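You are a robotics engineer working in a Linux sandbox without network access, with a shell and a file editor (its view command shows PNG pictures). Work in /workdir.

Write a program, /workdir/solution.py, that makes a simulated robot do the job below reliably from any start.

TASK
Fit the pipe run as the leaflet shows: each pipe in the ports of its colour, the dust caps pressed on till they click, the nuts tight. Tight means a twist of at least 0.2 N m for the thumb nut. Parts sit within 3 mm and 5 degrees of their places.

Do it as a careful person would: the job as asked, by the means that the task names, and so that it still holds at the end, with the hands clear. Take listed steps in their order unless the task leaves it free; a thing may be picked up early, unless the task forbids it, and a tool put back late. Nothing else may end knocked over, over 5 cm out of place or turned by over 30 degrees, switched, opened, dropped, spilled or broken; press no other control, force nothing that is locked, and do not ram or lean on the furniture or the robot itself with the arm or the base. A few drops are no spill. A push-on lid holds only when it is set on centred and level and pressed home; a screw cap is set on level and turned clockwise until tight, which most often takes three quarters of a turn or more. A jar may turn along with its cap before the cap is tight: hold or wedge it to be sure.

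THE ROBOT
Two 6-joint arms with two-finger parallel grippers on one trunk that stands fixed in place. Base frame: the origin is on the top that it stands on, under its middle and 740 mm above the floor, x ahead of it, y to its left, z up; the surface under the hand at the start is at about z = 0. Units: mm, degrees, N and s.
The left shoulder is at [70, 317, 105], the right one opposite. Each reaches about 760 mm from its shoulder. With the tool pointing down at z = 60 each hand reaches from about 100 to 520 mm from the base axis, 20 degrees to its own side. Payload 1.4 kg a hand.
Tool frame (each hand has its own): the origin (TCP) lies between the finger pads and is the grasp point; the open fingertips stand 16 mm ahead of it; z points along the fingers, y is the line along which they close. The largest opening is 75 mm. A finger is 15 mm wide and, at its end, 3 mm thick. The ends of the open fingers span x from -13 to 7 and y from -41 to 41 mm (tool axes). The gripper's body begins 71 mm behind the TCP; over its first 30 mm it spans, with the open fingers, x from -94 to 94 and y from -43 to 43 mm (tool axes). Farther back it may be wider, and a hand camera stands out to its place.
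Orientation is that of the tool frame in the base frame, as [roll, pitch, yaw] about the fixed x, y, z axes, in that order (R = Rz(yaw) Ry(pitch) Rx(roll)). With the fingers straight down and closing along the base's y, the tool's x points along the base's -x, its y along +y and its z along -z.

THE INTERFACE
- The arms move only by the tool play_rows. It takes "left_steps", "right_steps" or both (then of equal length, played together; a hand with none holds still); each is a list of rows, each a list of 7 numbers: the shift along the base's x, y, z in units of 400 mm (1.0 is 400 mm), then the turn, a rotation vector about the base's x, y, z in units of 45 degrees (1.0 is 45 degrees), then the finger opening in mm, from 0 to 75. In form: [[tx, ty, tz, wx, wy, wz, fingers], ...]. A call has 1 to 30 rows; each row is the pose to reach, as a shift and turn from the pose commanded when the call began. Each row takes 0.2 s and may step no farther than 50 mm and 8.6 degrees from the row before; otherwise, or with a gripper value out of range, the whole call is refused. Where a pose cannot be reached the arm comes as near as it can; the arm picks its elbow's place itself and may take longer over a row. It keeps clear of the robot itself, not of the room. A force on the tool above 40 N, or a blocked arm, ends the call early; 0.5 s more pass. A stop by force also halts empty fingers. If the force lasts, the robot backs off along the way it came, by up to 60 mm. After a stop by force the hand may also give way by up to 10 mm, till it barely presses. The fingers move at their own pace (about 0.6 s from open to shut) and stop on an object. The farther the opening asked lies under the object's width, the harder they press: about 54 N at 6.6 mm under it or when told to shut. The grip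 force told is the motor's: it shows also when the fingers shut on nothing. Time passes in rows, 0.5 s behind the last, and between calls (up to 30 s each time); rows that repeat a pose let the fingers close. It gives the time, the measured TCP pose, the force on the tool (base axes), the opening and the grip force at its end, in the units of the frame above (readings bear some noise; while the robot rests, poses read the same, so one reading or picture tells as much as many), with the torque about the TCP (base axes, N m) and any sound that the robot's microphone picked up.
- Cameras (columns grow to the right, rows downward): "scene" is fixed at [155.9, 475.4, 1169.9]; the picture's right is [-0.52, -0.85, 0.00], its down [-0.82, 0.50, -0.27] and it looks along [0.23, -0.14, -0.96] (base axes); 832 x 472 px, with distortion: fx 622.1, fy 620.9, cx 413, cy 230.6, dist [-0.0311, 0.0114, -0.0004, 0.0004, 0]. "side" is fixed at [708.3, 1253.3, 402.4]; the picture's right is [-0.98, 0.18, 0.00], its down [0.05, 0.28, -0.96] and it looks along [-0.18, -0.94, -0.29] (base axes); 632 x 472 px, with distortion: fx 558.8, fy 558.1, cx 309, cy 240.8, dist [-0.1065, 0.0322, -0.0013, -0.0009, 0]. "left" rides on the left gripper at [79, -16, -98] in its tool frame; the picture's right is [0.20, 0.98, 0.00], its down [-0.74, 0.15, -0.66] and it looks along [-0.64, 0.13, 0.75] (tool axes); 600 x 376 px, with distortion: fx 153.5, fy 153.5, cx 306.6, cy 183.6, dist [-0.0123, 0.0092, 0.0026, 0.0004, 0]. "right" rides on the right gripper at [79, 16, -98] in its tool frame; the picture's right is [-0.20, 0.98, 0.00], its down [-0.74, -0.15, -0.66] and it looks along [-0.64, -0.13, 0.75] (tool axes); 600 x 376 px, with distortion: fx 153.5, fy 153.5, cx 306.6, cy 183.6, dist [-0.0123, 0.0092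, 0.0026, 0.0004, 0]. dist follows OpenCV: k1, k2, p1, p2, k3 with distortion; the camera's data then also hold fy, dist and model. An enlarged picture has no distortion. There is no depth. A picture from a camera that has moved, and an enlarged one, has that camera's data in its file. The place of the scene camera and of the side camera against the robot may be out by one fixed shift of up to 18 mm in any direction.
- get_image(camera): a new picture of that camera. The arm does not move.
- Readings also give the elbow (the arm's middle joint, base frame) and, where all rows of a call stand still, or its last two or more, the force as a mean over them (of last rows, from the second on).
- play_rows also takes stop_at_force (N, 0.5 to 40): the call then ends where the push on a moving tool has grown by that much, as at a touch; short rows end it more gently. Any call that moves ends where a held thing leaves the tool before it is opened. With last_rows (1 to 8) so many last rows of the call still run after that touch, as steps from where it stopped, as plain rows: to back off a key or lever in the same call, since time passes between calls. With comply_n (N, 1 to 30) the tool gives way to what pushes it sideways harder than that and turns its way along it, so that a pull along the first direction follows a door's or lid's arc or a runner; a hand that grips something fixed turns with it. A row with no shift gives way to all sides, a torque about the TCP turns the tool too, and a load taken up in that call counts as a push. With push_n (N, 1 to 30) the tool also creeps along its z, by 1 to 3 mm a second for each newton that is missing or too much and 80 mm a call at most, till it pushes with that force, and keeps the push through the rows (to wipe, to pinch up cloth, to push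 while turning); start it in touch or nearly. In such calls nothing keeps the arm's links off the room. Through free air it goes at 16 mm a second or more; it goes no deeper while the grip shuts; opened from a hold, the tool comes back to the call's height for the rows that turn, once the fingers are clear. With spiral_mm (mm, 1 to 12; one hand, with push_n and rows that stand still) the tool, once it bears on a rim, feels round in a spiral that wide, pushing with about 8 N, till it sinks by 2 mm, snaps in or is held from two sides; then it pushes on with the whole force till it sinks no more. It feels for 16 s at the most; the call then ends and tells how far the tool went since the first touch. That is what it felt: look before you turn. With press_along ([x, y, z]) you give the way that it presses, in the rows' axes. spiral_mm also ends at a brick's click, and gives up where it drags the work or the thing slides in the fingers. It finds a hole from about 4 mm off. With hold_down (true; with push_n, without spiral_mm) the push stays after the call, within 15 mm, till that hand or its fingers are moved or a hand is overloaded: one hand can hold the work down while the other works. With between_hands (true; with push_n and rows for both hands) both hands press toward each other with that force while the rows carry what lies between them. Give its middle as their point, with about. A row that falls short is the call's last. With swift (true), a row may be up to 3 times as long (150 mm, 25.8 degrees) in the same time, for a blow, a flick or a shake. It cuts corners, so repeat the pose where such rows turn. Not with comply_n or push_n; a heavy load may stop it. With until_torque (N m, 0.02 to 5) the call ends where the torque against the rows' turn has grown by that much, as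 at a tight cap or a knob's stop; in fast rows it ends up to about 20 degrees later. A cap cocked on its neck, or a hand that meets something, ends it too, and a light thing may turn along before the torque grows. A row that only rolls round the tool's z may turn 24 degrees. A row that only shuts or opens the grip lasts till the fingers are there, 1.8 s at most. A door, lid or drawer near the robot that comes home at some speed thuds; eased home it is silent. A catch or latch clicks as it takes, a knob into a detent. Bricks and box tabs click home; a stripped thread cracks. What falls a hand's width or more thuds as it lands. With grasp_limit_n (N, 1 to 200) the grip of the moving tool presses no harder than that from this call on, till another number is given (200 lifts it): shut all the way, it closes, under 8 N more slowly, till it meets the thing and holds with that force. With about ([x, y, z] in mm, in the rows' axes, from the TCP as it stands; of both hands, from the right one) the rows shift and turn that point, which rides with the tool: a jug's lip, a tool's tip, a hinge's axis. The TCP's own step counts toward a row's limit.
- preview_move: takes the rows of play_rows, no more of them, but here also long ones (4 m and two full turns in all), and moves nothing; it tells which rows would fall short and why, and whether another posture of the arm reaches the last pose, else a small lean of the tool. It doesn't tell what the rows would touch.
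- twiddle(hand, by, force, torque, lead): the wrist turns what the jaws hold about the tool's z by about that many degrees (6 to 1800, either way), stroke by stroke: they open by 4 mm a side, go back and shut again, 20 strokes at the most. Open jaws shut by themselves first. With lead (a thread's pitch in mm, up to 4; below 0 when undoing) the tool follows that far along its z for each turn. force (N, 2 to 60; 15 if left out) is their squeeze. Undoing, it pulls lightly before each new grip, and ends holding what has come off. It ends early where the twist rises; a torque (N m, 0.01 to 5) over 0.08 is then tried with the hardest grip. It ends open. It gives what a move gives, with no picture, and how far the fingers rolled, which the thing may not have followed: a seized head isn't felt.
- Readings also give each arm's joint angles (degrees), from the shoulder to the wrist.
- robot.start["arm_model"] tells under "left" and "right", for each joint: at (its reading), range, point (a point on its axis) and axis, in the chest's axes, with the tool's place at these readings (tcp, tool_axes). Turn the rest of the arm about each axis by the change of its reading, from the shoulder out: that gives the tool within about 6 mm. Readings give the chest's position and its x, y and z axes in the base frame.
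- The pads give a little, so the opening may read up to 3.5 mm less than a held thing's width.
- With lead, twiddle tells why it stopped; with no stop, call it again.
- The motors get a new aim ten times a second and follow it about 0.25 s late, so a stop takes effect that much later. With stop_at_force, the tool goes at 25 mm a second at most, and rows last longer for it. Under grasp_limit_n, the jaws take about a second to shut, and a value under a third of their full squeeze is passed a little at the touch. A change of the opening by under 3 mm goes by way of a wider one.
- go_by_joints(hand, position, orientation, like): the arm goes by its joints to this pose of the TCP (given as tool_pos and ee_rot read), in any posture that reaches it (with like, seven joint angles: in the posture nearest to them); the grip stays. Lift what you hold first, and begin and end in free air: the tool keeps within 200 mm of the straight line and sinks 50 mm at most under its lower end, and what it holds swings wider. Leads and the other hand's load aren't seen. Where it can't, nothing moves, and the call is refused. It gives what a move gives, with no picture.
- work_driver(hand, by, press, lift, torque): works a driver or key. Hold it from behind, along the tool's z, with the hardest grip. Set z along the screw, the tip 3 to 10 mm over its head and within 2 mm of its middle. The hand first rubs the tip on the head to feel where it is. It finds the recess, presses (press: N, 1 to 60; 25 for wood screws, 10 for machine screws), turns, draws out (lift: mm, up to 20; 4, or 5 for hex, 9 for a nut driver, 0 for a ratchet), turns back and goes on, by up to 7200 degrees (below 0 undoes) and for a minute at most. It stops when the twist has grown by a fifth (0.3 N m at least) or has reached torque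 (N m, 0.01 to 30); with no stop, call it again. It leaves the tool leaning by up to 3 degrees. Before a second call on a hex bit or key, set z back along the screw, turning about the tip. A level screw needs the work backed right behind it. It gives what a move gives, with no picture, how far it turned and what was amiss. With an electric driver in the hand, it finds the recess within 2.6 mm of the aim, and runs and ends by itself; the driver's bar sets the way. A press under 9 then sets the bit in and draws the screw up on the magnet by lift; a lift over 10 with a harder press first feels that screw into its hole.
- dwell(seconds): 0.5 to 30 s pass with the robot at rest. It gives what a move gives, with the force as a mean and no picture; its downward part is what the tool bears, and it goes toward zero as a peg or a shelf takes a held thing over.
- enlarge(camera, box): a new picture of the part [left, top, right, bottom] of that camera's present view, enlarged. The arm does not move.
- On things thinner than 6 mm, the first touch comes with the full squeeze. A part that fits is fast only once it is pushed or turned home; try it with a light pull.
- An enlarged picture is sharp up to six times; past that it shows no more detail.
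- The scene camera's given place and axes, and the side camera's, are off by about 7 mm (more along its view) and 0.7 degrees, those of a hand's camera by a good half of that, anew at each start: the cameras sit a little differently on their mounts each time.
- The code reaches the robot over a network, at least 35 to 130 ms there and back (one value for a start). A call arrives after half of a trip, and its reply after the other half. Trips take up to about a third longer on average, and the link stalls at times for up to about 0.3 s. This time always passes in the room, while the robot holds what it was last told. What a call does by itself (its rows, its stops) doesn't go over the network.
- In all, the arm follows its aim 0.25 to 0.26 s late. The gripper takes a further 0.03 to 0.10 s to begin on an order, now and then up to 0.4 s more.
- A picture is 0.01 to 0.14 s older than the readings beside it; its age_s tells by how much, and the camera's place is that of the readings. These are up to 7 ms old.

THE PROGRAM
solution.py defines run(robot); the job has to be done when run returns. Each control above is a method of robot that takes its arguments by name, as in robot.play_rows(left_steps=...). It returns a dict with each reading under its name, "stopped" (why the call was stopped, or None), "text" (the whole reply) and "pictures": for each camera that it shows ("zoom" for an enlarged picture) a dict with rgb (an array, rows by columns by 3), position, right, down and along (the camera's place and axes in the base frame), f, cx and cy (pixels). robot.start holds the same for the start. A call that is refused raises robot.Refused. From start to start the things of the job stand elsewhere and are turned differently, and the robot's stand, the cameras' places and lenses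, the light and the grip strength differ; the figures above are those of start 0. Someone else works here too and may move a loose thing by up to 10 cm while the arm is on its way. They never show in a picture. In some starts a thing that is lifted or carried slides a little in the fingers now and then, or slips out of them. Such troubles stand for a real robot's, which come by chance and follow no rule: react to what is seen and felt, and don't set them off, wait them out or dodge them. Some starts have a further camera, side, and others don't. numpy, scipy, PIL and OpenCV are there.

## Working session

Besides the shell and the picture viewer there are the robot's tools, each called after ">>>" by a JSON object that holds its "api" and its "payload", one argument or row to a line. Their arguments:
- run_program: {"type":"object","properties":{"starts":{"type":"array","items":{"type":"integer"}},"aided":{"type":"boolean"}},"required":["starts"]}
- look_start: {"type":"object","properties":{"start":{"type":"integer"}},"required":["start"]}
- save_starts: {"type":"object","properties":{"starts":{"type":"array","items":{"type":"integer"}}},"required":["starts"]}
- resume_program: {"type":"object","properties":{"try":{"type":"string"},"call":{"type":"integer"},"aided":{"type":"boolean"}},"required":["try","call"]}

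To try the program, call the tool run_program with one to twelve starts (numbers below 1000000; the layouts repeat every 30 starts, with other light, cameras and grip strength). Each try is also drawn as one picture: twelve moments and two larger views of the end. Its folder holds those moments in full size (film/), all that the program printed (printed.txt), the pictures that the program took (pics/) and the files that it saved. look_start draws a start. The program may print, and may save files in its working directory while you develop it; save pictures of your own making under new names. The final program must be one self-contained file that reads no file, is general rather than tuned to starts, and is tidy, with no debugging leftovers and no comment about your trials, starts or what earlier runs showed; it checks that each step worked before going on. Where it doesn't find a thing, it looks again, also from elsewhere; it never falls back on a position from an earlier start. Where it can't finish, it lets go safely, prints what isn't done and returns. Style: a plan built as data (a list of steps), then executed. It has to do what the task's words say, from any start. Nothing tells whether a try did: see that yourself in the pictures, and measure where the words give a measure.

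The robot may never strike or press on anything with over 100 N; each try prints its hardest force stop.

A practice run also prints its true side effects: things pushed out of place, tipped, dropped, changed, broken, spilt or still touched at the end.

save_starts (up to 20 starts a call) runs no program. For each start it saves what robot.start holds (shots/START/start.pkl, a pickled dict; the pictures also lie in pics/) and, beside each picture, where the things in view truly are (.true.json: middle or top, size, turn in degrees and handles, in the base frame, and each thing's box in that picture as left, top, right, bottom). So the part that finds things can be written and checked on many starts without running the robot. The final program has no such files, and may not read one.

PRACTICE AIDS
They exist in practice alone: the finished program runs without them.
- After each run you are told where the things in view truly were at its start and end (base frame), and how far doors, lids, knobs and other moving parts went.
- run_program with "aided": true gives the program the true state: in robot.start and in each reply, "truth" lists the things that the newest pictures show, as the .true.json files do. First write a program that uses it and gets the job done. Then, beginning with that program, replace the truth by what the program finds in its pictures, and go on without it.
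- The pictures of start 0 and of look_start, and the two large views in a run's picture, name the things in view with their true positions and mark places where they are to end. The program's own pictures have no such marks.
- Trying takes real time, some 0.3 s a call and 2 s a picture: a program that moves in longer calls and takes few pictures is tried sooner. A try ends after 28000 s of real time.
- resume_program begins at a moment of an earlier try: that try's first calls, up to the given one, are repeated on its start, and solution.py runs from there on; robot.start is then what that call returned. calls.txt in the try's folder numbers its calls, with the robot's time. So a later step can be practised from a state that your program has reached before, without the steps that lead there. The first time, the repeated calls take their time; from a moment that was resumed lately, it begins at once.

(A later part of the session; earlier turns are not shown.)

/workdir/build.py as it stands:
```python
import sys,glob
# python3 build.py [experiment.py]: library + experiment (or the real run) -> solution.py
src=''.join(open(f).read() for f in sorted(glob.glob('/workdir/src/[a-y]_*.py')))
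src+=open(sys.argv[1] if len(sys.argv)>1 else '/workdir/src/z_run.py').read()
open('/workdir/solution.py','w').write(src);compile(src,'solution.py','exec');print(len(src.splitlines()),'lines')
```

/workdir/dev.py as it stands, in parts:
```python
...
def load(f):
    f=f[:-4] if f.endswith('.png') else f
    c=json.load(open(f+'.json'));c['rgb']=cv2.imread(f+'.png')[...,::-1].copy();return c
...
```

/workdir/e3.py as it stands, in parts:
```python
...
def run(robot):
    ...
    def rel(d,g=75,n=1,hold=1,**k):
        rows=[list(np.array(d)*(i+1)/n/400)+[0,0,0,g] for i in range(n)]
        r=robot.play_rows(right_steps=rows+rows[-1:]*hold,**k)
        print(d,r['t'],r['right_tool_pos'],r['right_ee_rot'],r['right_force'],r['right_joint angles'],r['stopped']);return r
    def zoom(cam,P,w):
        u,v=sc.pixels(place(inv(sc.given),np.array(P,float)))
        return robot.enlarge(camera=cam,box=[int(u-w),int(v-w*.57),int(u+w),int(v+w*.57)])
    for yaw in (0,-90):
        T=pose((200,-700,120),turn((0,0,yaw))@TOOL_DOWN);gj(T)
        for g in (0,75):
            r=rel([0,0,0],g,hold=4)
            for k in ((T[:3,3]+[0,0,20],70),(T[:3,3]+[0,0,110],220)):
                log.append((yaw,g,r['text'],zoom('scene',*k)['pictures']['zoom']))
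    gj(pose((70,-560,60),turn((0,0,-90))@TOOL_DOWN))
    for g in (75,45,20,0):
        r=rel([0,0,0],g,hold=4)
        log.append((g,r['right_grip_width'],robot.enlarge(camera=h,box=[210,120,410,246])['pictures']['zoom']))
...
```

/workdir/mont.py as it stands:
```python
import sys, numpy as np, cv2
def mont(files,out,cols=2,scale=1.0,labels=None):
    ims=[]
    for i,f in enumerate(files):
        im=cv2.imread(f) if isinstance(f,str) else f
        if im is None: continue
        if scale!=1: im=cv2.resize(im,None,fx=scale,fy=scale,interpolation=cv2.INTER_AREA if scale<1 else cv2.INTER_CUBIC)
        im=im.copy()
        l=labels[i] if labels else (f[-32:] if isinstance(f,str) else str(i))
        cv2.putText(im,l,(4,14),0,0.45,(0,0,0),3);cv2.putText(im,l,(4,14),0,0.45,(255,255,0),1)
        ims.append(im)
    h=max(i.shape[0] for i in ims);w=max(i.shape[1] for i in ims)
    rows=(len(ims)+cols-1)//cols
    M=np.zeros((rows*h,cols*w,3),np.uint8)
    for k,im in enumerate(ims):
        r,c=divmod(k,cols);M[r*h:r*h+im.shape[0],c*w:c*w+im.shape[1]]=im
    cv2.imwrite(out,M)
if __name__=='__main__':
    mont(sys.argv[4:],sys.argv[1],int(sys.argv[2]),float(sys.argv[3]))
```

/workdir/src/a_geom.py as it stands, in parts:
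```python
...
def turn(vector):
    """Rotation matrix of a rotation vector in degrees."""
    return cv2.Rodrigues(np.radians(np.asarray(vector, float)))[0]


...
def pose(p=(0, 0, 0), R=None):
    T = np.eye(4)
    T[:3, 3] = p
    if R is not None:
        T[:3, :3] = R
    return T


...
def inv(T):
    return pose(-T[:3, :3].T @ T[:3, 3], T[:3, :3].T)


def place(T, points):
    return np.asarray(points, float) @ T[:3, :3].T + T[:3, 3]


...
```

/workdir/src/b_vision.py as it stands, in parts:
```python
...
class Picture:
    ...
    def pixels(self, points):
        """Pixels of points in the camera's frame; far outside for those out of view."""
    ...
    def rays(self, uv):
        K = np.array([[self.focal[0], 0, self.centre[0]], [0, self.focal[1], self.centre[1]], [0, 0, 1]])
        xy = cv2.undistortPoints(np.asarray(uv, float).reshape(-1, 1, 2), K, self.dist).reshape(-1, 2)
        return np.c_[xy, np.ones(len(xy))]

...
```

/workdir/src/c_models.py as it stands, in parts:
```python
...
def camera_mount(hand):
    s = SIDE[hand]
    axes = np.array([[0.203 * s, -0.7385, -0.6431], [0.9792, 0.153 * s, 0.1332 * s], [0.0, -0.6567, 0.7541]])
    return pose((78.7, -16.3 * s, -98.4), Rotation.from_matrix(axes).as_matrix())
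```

View /workdir/v/a.png

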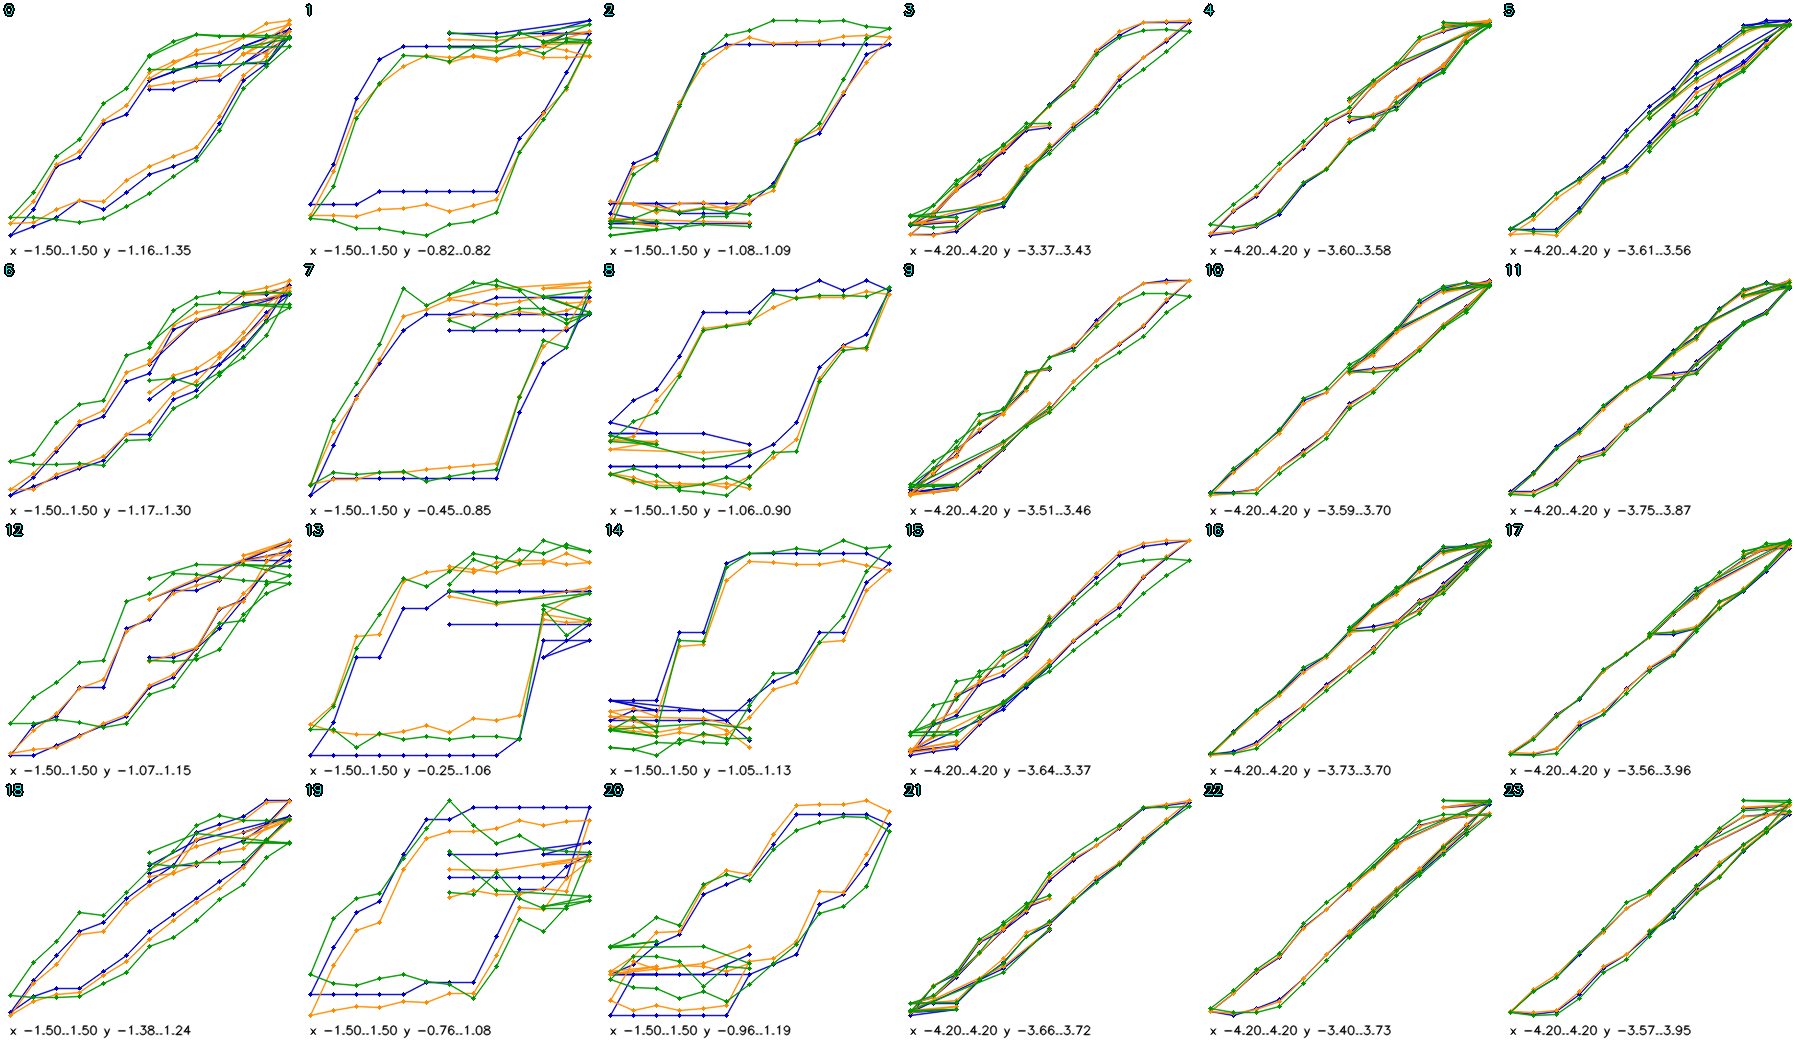

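View /workdir/v/b.png

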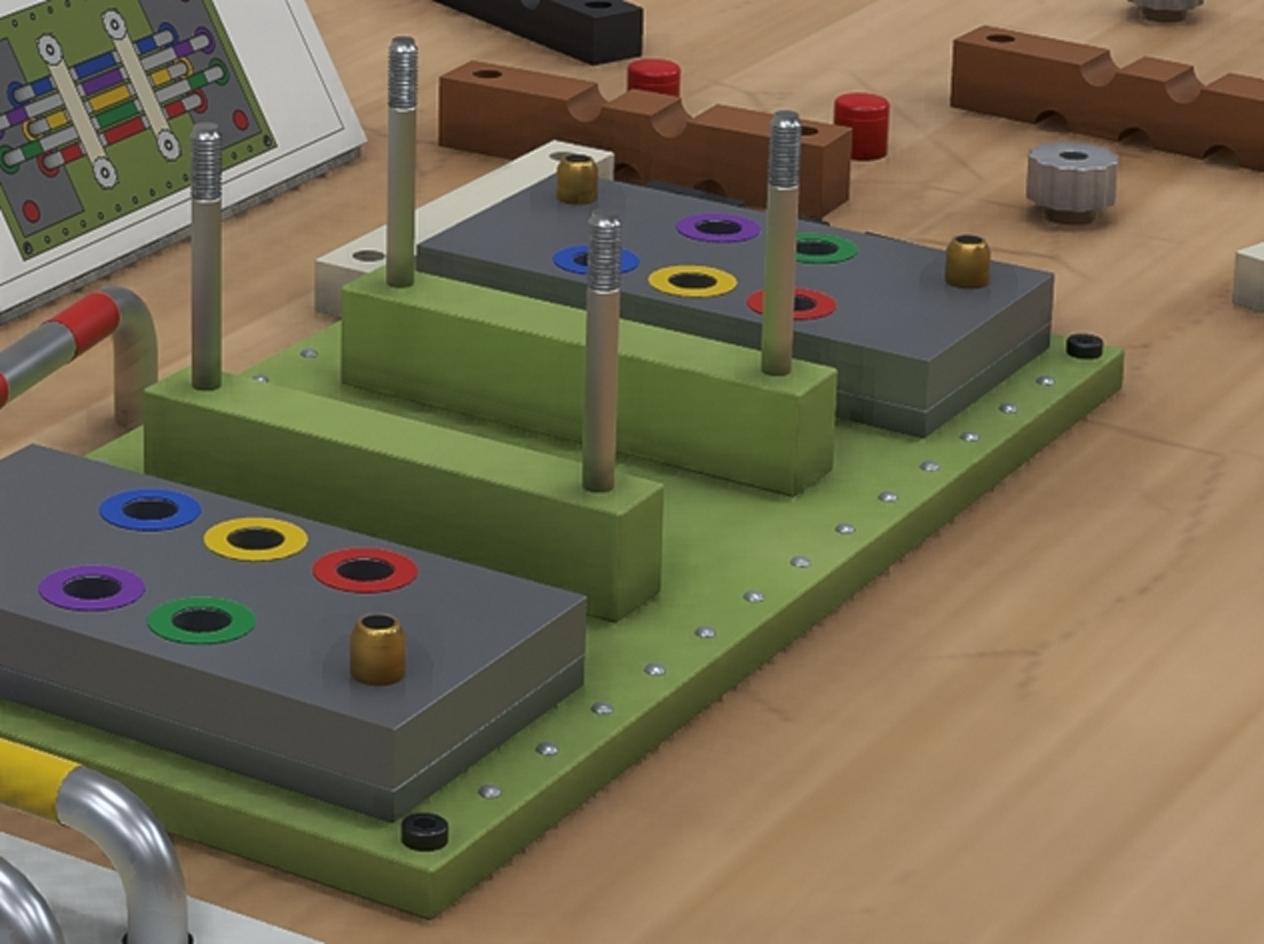

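```bash
cd /workdir; rm v/*.png; sed -i 's/pose((200,-700,120)/pose((220,-610,110)/' e3.py; python3 build.py e3.py
```

```text
586 lines
```

>>> {"api": "run_program", "payload": {
  "starts": [18]
}}

```text
start 18: the program ran to its end; ended at 39 s after 35 calls; force stops 0; side effects: none; picture: runs/006_start18/film.png
truly, at the start (base frame, mm): red banded pipe middle [444.0, 288.0, 23.0], turned 0.0 degrees; yellow banded pipe middle [342.0, 21.0, 27.0], turned 0.0 degrees; blue banded pipe middle [311.0, -7.0, 16.0], turned 180.0 degrees; green banded pipe middle [342.0, 169.0, 39.0], turned 0.0 degrees; purple banded pipe middle [342.0, 132.0, 39.0], turned 0.0 degrees; black clamp block middle [181.0, -766.0, 9.0], turned 89.0 degrees; black clamp block middle [376.0, -428.0, 9.0], turned 88.0 degrees; brown clamp block middle [193.0, -529.0, 12.0], turned -75.0 degrees; brown clamp block middle [508.0, -729.0, 12.0], turned 163.0 degrees; cream clamp block middle [156.0, -659.0, 8.0], turned 153.0 degrees; cream clamp block middle [368.0, -518.0, 8.0], turned 72.0 degrees; thumb nut middle [471.0, -569.0, 10.0], turned 146.0 degrees; thumb nut middle [228.0, -640.0, 10.0], turned -104.0 degrees; thumb nut middle [210.0, -446.0, 10.0], turned 118.0 degrees; thumb nut middle [508.0, -493.0, 10.0], turned 0.0 degrees; dust cap middle [168.0, -342.0, 9.0], turned -163.0 degrees
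truly, at the end (base frame, mm): red banded pipe middle [444.0, 288.0, 23.0], turned 0.0 degrees; yellow banded pipe middle [342.0, 21.0, 27.0], turned 0.0 degrees; blue banded pipe middle [311.0, -7.0, 16.0], turned 180.0 degrees; green banded pipe middle [342.0, 169.0, 39.0], turned 0.0 degrees; purple banded pipe middle [342.0, 132.0, 39.0], turned 0.0 degrees; black clamp block middle [181.0, -766.0, 9.0], turned 89.0 degrees; black clamp block middle [376.0, -428.0, 9.0], turned 88.0 degrees; brown clamp block middle [193.0, -529.0, 12.0], turned -75.0 degrees; brown clamp block middle [508.0, -729.0, 12.0], turned 163.0 degrees; cream clamp block middle [156.0, -659.0, 8.0], turned 153.0 degrees; cream clamp block middle [368.0, -518.0, 8.0], turned 72.0 degrees; thumb nut middle [471.0, -569.0, 10.0], turned 146.0 degrees; thumb nut middle [228.0, -640.0, 10.0], turned -104.0 degrees; thumb nut middle [210.0, -446.0, 10.0], turned 118.0 degrees; thumb nut middle [508.0, -493.0, 10.0], turned 0.0 degrees; dust cap middle [168.0, -342.0, 9.0], turned -163.0 degrees
13.9 [70.9, -561.2, 58.8] [-180.0, -0.8, 89.7] [0.2, -4.9, 1.7] [-88.0, 9.9, 0.0, 109.2, 61.7, 90.0, 2.3] None
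[0, 0, 0] 15.9 [71.1, -561.1, 58.2] [180.0, -0.6, 89.8] [-0.2, -6.1, 0.2] [-87.9, 9.8, 0.0, 109.5, 61.4, 90.0, 2.3] None
[0, 0, 0] 17.8 [70.9, -560.7, 58.3] [180.0, -0.7, 89.7] [0.3, -3.3, 1.0] [-88.0, 9.8, 0.0, 109.5, 61.5, 90.0, 2.3] None
[0, 0, 0] 19.7 [70.9, -560.6, 58.3] [180.0, -0.8, 89.7] [0.6, -2.8, -0.2] [-88.0, 9.8, 0.0, 109.5, 61.5, 90.0, 2.3] None
[0, 0, -70] 22.9 [71.0, -561.6, 19.7] [180.0, 0.4, 89.8] [-0.9, -0.3, 2.8] [-88.0, 11.8, 0.0, 116.1, 51.7, 90.0, 2.2] stopped in row 7 (right hand): the force on the tool changed by as much as was asked; the commanded pose now lies on the row's line, as far along as the tool got
t: 22.9
left_tool_pos: [397.3, 294.3, 116.2]
left_ee_rot: [-179.4, -0.2, -179.7]
left_force: [-0.7, -0.3, 0.2]
left_moment: [0.0, 0.02, -0.03]
left_grip_width: 74.7
left_grasp_force: 0.2
left_joint an
[0, 0, 0] 24.1 [70.5, -561.2, 19.8] [-180.0, 0.2, 89.7] [0.0, -0.4, 1.1] [-88.1, 11.8, 0.0, 116.1, 51.8, 90.0, 2.2] None
[0, 0, 0] 25.3 [70.5, -561.2, 19.8] [-180.0, 0.2, 89.7] [-0.1, -1.3, 0.8] [-88.1, 11.8, 0.0, 116.1, 51.8, 90.0, 2.2] None
[0, 0, -2] 26.3 [70.7, -561.3, 19.8] [-180.0, 0.3, 89.7] [0.0, -1.6, 1.7] [-88.1, 11.8, 0.0, 116.1, 51.8, 90.0, 2.2] None
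[0, 0, -2] 27.4 [70.5, -561.6, 19.6] [-180.0, 0.3, 89.7] [0.6, -0.4, 3.0] [-88.2, 11.8, 0.0, 116.1, 51.7, 90.0, 2.2] None
[0, 0, -2] 28.3 [70.0, -561.6, 19.4] [-180.0, 0.4, 89.7] [-0.3, -0.8, 3.9] [-88.2, 11.8, 0.0, 116.2, 51.6, 90.0, 2.1] None
[0, 0, -2] 29.3 [70.3, -561.7, 19.3] [-180.0, 0.4, 89.7] [-0.7, -1.7, 6.0] [-88.1, 11.8, 0.0, 116.2, 51.6, 90.0, 2.2] None
[0, 0, 40] 30.5 [70.7, -557.1, 44.5] [-180.0, -1.0, 89.7] [0.8, 0.4, -2.3] [-88.0, 10.2, 0.0, 112.3, 58.6, 90.0, 2.3] None
[0, 0, -15] 31.7 [70.6, -562.1, 40.6] [-180.0, 0.3, 89.7] [0.6, -1.5, 2.1] [-88.1, 10.2, 0.0, 112.9, 56.5, 90.0, 2.2] None
[0, 0, 0] 36.3 [69.7, -562.2, 18.8] [179.9, 0.6, 89.7] [0.4, -1.8, 12.7] [-88.2, 11.8, 0.0, 116.3, 51.3, 90.0, 2.1] None
t: 36.3
left_tool_pos: [397.3, 294.3, 116.2]
left_ee_rot: [-179.4, -0.2, -179.7]
left_force: [0.8, 0.0, -0.5]
left_mean force: [-0.1, -0.03, -0.01]
left_moment: [-0.02, 0.02, 0.01]
left_grip_width: 74
[0, 0, 0] 37.5 [69.7, -562.2, 18.8] [179.9, 0.6, 89.7] [-0.8, -1.3, 12.1] [-88.2, 11.8, 0.0, 116.3, 51.3, 90.0, 2.1] None
[0, 0, 40] 38.7 [70.3, -556.3, 34.6] [-180.0, -1.3, 89.6] [0.3, 0.6, -2.1] [-88.1, 11.0, 0.0, 113.8, 56.5, 90.0, 2.2] None
```

```bash
cd /workdir; grep -v -e '^left' -e '^t:' runs/006*/printed.txt | sed -n '8,14p'; python3 - <<'EOF'
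from dev import *
log=pickle.load(open('runs/006_start18/log.pkl','rb'))
g=lambda d:np.clip(255*(d['rgb'][...,::-1]/255.)**0.6,0,255).astype('u1')
mont([g(log[i][-1]) for i in (0,1,4,5,6,7)],'v/a.png',2)
mont([g(l[-1]) for l in log[8:]],'v/b.png',2,1.3)
EOF
```

```text
[0, 0, 0] 19.7 [70.9, -560.6, 58.3] [180.0, -0.8, 89.7] [0.6, -2.8, -0.2] [-88.0, 9.8, 0.0, 109.5, 61.5, 90.0, 2.3] None
[0, 0, -70] 22.9 [71.0, -561.6, 19.7] [180.0, 0.4, 89.8] [-0.9, -0.3, 2.8] [-88.0, 11.8, 0.0, 116.1, 51.7, 90.0, 2.2] stopped in row 7 (right hand): the force on the tool changed by as much as was asked; the commanded pose now lies on the row's line, as far along as the tool got
[0, 0, 0] 24.1 [70.5, -561.2, 19.8] [-180.0, 0.2, 89.7] [0.0, -0.4, 1.1] [-88.1, 11.8, 0.0, 116.1, 51.8, 90.0, 2.2] None
[0, 0, 0] 25.3 [70.5, -561.2, 19.8] [-180.0, 0.2, 89.7] [-0.1, -1.3, 0.8] [-88.1, 11.8, 0.0, 116.1, 51.8, 90.0, 2.2] None
[0, 0, -2] 26.3 [70.7, -561.3, 19.8] [-180.0, 0.3, 89.7] [0.0, -1.6, 1.7] [-88.1, 11.8, 0.0, 116.1, 51.8, 90.0, 2.2] None
[0, 0, -2] 27.4 [70.5, -561.6, 19.6] [-180.0, 0.3, 89.7] [0.6, -0.4, 3.0] [-88.2, 11.8, 0.0, 116.1, 51.7, 90.0, 2.2] None
[0, 0, -2] 28.3 [70.0, -561.6, 19.4] [-180.0, 0.4, 89.7] [-0.3, -0.8, 3.9] [-88.2, 11.8, 0.0, 116.2, 51.6, 90.0, 2.1] None
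```

View /workdir/v/a.png

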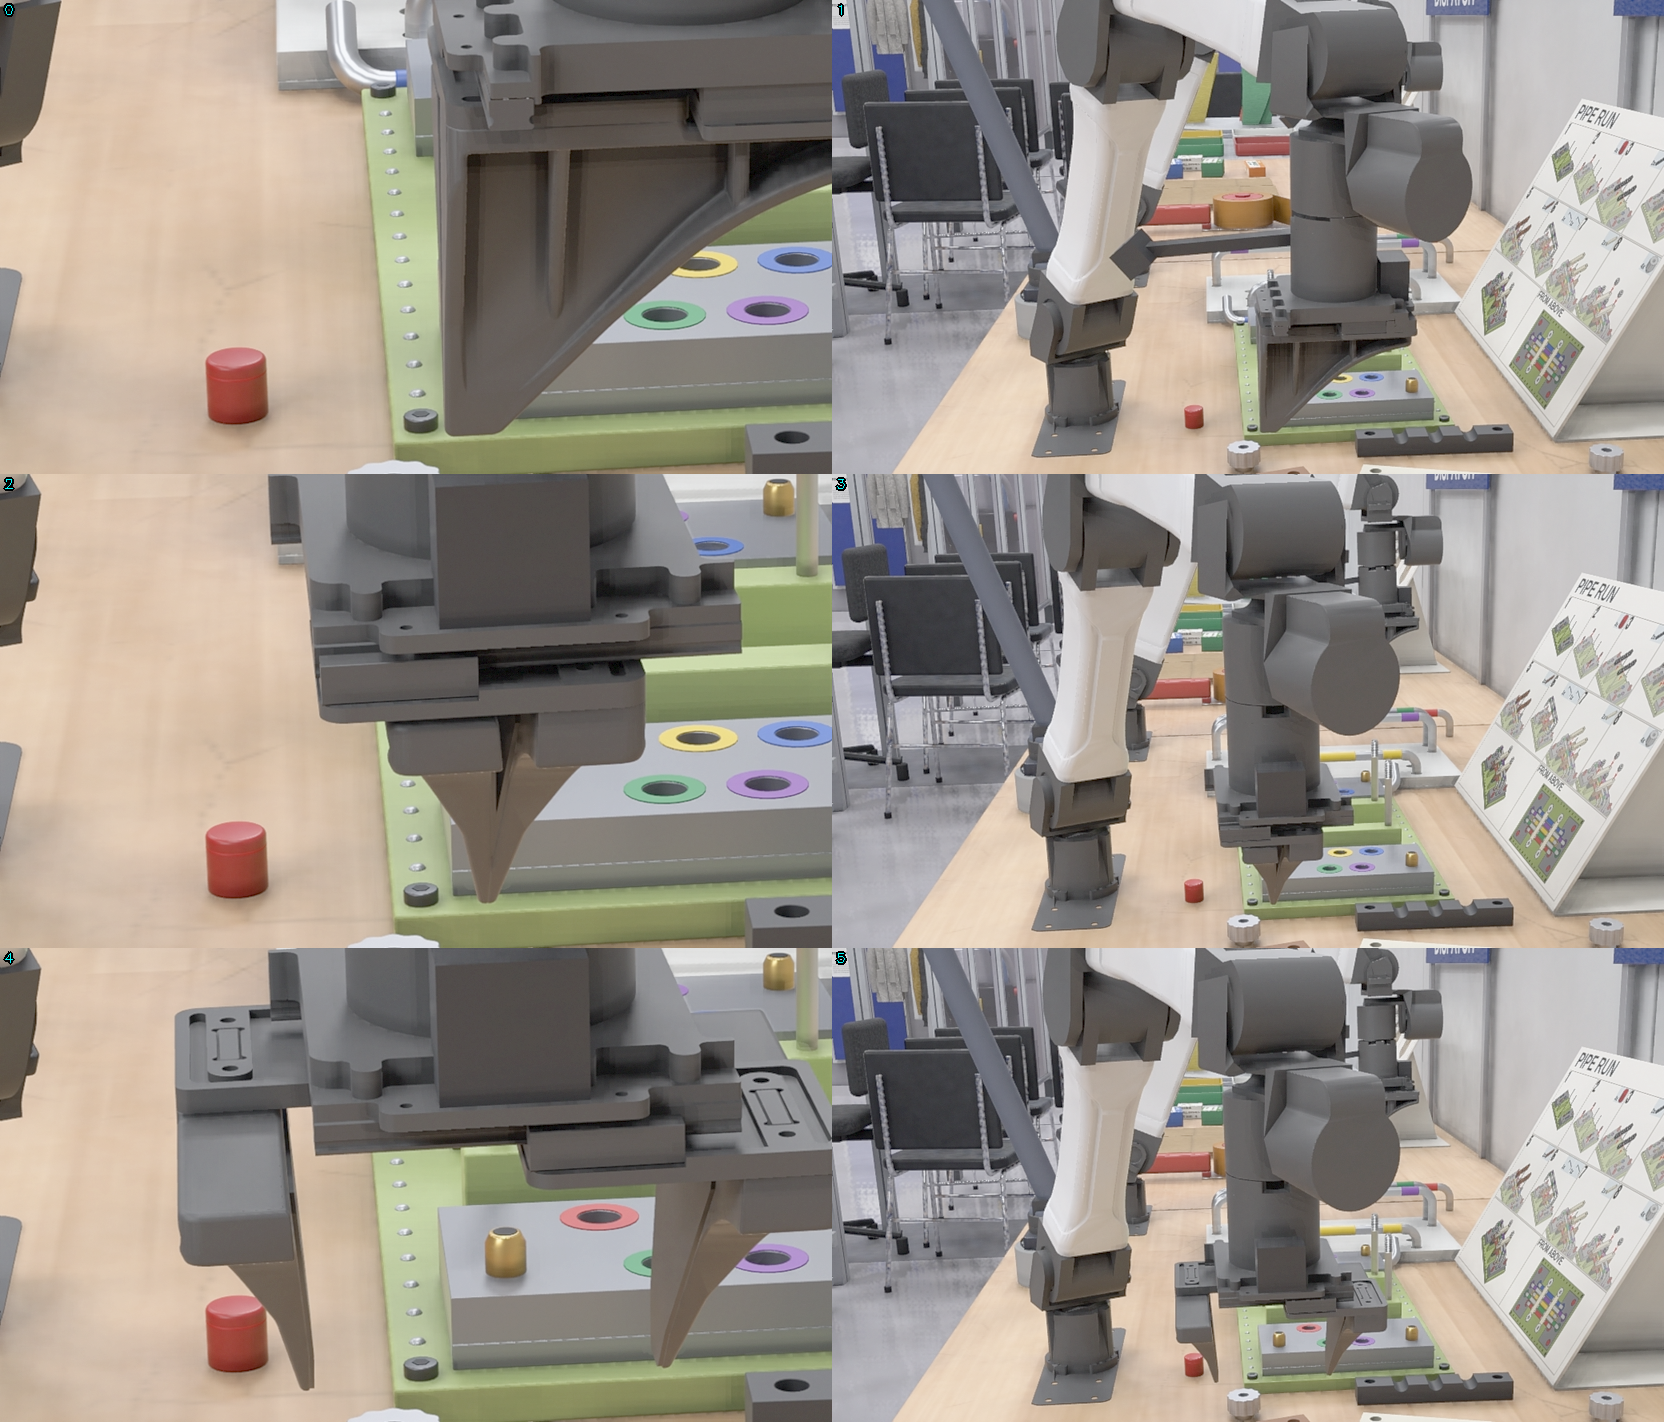

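View /workdir/v/b.png

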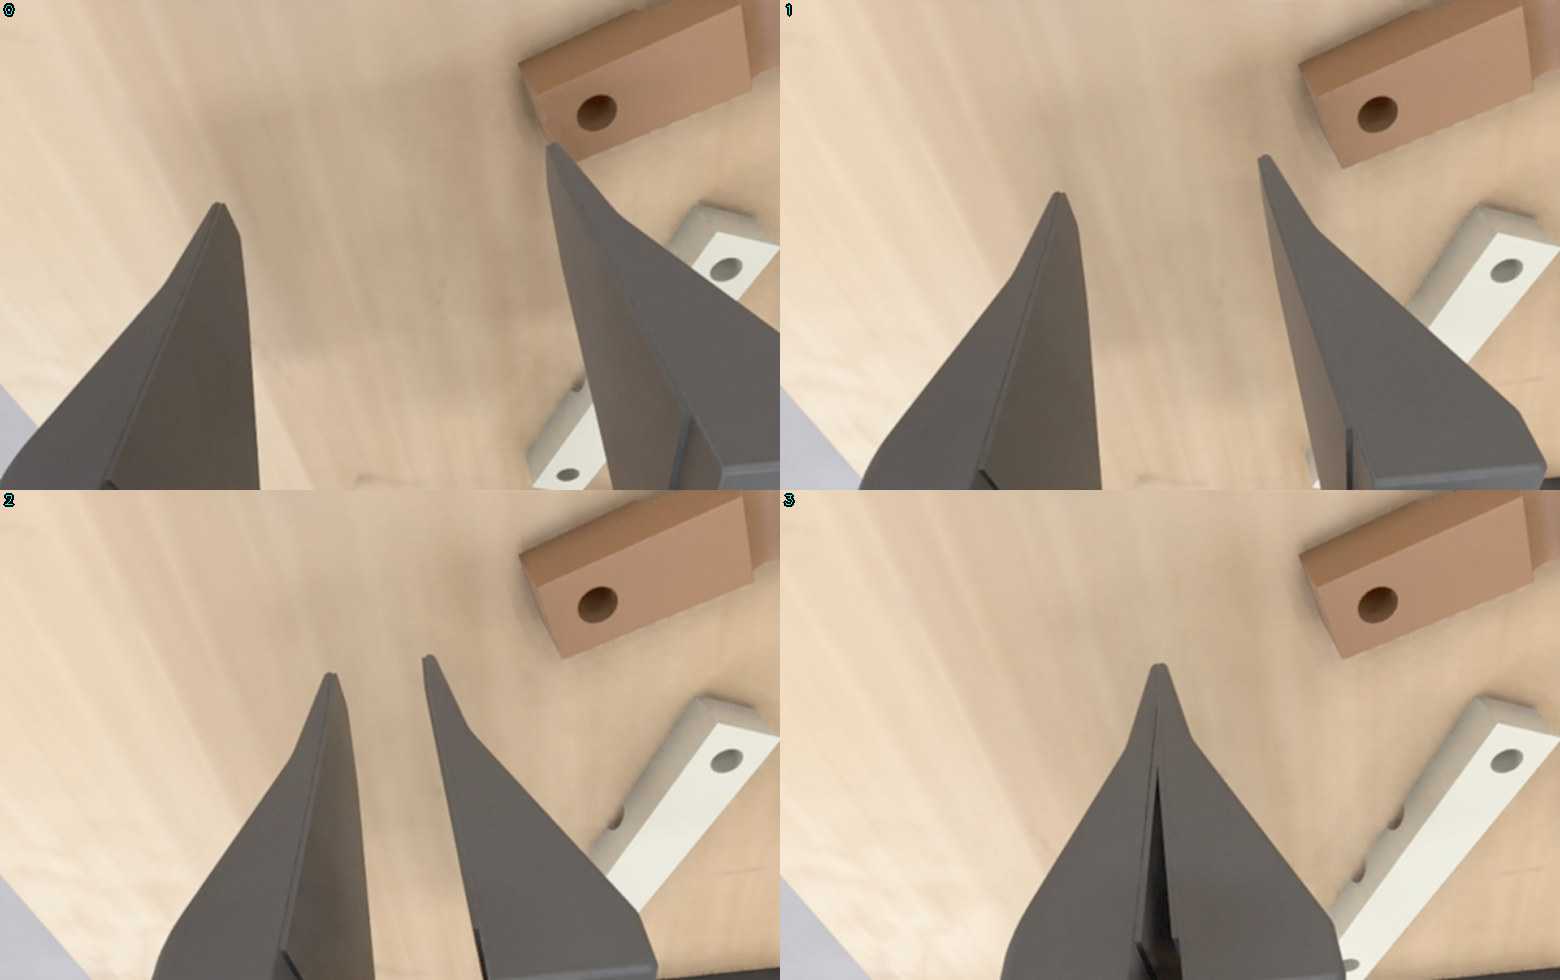

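```bash
cd /workdir
cat > t6.py <<'EOF'
from dev import *
from scipy.optimize import least_squares
log=pickle.load(open('runs/006_start18/log.pkl','rb'))[8:]
obs=[{'Lt':(223,203),'Lk':(167,287),'Lf':(240,238),'Lp':(107,483),'Rt':(547,147),'Rk':(619,214),'Rp':(684,414),'Rf':(547,180),'Rb':(722,467)},
{'Lt':(284,193),'Lk':(233,273),'Lf':(297,225),'Lp':(199,471),'Rt':(478,158),'Rk':(535,231),'Rp':(567,429),'RK':(739,411),'RB':(766,464),'Rb':(596,483)},
{'Lt':(336,184),'Rt':(423,167),'Rk':(469,240),'RK':(638,420),'Rp':(475,438),'Lp':(283,463),'LK':(162,458)},
{'Lt':(379,175),'Lk':(347,255),'Rk':(414,252),'RK':(553,432),'LK':(233,445)}]
M=camera_mount('right');names='kfpKBb'
def res(x):
    Mx=pose(M[:3,3]+x[:3],turn(x[3:6])@M[:3,:3]);P=dict(zip(names,x[6:].reshape(-1,3)));P['t']=np.array([7,0,16.]);r=[]
    for l,o in zip(log,obs):
        p=Picture(l[2])
        for k,uv in o.items():
            X=P[k[1]].copy();X[1]=(X[1]+l[1]/2)*(-1 if k[0]=='L' else 1)
            r+=list(p.pixels(place(inv(Mx),X))-((np.array(uv)+.5)/1.3-.5))
    return np.r_[r,x[3:6]*2,(x[6::3]-7)*.02]
s=least_squares(res,np.r_[np.zeros(6),np.tile([7,5,-20.],6)])
print([l[1] for l in log],s.fun.std(),s.x[:6]);print(dict(zip(names,s.x[6:].reshape(-1,3))))
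Mx=pose(M[:3,3]+s.x[:3],turn(s.x[3:6])@M[:3,:3])
def onplane(i,uv,y):
    p=Picture(log[i][2]);d=Mx[:3,:3]@p.rays([(np.array(uv)+.5)/1.3-.5])[0];return Mx[:3,3]+d*(y-Mx[1,3])/d[1]
for uv in [(240,238),(247,300),(253,400),(260,489),(107,483),(165,343)]: print(onplane(0,uv,-37.5))
EOF
python3 t6.py
```

```text
[74.6, 44.9, 20.0, 0.0] 2.716476106245733 [ 1.79 -0.65  3.84  0.52 -0.    0.28]
{'k': array([  7.18,   6.58, -10.26]), 'f': array([-0.81, -1.27, 13.33]), 'p': array([  8.29,   3.02, -51.87]), 'K': array([  3.3 ,  25.02, -47.76]), 'B': array([  7.  ,  24.33, -58.11]), 'b': array([  5.8 ,   4.98, -57.65])}
[ -4.23 -37.5   16.27]
[-14.69 -37.5    5.15]
[-28.3  -37.5  -14.15]
[-40.42 -37.5  -29.61]
[ 11.42 -37.5  -54.41]
[  9.7  -37.5  -28.12]
```

```bash
cd /workdir && ls && wc -l src/* && cat src/a_geom.py
```

```text
build.py
cal.pkl
dev.py
e2.py
e3.py
geo0.py
mont.py
pics
runs
shots
solution.py
src
start0
t1.py
t2.py
t3.py
t4.py
t5.py
t6.py
truth.py
v
  133 src/a_geom.py
  327 src/b_vision.py
   92 src/c_models.py
  552 total
import numpy as np
import cv2
from scipy import ndimage
from scipy.spatial import ConvexHull
from scipy.spatial.transform import Rotation

UP = np.array([0.0, 0.0, 1.0])


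# ---------------------------------------------------------------- geometry

def unit(v):
    v = np.asarray(v, float)
    return v / np.maximum(np.linalg.norm(v, axis=-1, keepdims=True), 1e-9)


def turn(vector):
    """Rotation matrix of a rotation vector in degrees."""
    return cv2.Rodrigues(np.radians(np.asarray(vector, float)))[0]


def turn_of(R):
    """Rotation vector of a rotation matrix, in degrees."""
    return Rotation.from_matrix(R).as_rotvec(degrees=True)


def pose(p=(0, 0, 0), R=None):
    T = np.eye(4)
    T[:3, 3] = p
    if R is not None:
        T[:3, :3] = R
    return T


def flat_pose(x, y, z, yaw):
    return pose((x, y, z), turn((0, 0, yaw)))


def inv(T):
    return pose(-T[:3, :3].T @ T[:3, 3], T[:3, :3].T)


def place(T, points):
    return np.asarray(points, float) @ T[:3, :3].T + T[:3, 3]


def nudge(d):
    """The pose of a small shift (mm) and turn (degrees)."""
    return pose(d[:3], turn(d[3:6]))


def nudge_of(T):
    return np.r_[T[:3, 3], turn_of(T[:3, :3])]


def yaw_of(T):
    return np.degrees(np.arctan2(T[1, 0], T[0, 0]))


def tilt_of(T):
    return np.degrees(np.arccos(np.clip(T[2, 2], -1, 1)))


def wrap(angle, period=360.0):
    return (angle + period / 2) % period - period / 2


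# ---------------------------------------------------------------- the arms' kinematics

SIDE = {"left": 1.0, "right": -1.0}
UPPER_ARM, FOREARM, FOREARM_BEND, WRIST_LINK = 264.0, 252.24, 13.76, 74.0
SHOULDER_OUT, SHOULDER_UP = 20.0, 105.0
TCP_FROM_WRIST = np.array([44.0, 0.0, 166.3])
TOOL_DOWN = np.diag([-1.0, 1.0, -1.0])
JOINT_LOW = np.array([-148.0, -88.0, 2.0, -88.0, -88.0, -118.0])
JOINT_HIGH = np.array([148.0, 118.0, 175.0, 88.0, 88.0, 118.0])


def arm_foot(hand):
    return np.array([60.0, 300.0 * SIDE[hand], 0.0])


def joints_of(hand, reading):
    """Six joint angles with the same sense for both arms."""
    a, s = reading, -SIDE[hand]
    return np.array([s * a[0], a[1], a[3], a[4], s * (90.0 - a[5]), -s * a[6]])


def chain(hand, q):
    """The tool's pose, and each joint's place and axis."""
    R = turn((0, 0, q[0]))
    side = R[:, 1]
    shoulder = arm_foot(hand) + R @ (SHOULDER_OUT, 0.0, SHOULDER_UP)
    elbow = shoulder + R @ turn((0, q[1], 0)) @ (0.0, 0.0, UPPER_ARM)
    knuckle = elbow + R @ turn((0, q[1] + q[2] - FOREARM_BEND, 0)) @ (0.0, 0.0, FOREARM)
    R = R @ turn((0, q[1] + q[2] + q[3] - 180.0, 0))
    wrist = knuckle - WRIST_LINK * R[:, 2]
    swing = R[:, 0]
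    R = R @ turn((q[4], 0, 0))
    roll = R[:, 2]
    R = R @ turn((0, 0, q[5])) @ TOOL_DOWN
    places = np.array([arm_foot(hand), shoulder, elbow, knuckle, wrist, wrist])
    return pose(wrist + R @ TCP_FROM_WRIST, R), places, np.array([UP, side, side, side, swing, roll])


def forward(hand, q):
    return chain(hand, q)[0]


def inverse(hand, T):
    """Joint angles for a tool pose, elbow up, or None where the arm is too short."""
    R = T[:3, :3]
    w = T[:3, 3] - R @ TCP_FROM_WRIST - arm_foot(hand)
    base = np.degrees(np.arctan2(w[1], w[0]))
    M = turn((0, 0, -base)) @ R @ TOOL_DOWN
    swing = np.degrees(np.arcsin(np.clip(-M[1, 2], -1, 1)))
    pitch = np.arctan2(M[0, 2], M[2, 2])
    roll = np.degrees(np.arctan2(M[1, 0], M[1, 1]))
    out = np.hypot(w[0], w[1]) + WRIST_LINK * np.sin(pitch) - SHOULDER_OUT
    up = w[2] + WRIST_LINK * np.cos(pitch) - SHOULDER_UP
    cosine = (out ** 2 + up ** 2 - UPPER_ARM ** 2 - FOREARM ** 2) / (2 * UPPER_ARM * FOREARM)
    if abs(cosine) > 1:
        return None
    bend = np.arccos(cosine)
    lean = np.degrees(np.arctan2(out, up) - np.arctan2(FOREARM * np.sin(bend), UPPER_ARM + FOREARM * cosine))
    elbow = np.degrees(bend) + FOREARM_BEND
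    return np.array([base, lean, elbow, np.degrees(pitch) + 180.0 - lean - elbow, swing, roll])


def jacobian(hand, q):
    """Shift (mm) and turn (degrees) of the tool, in base axes, for one degree of each joint."""
    T, places, axes = chain(hand, q)
    return np.vstack([np.radians(np.cross(axes, T[:3, 3] - places)).T, axes.T])
```

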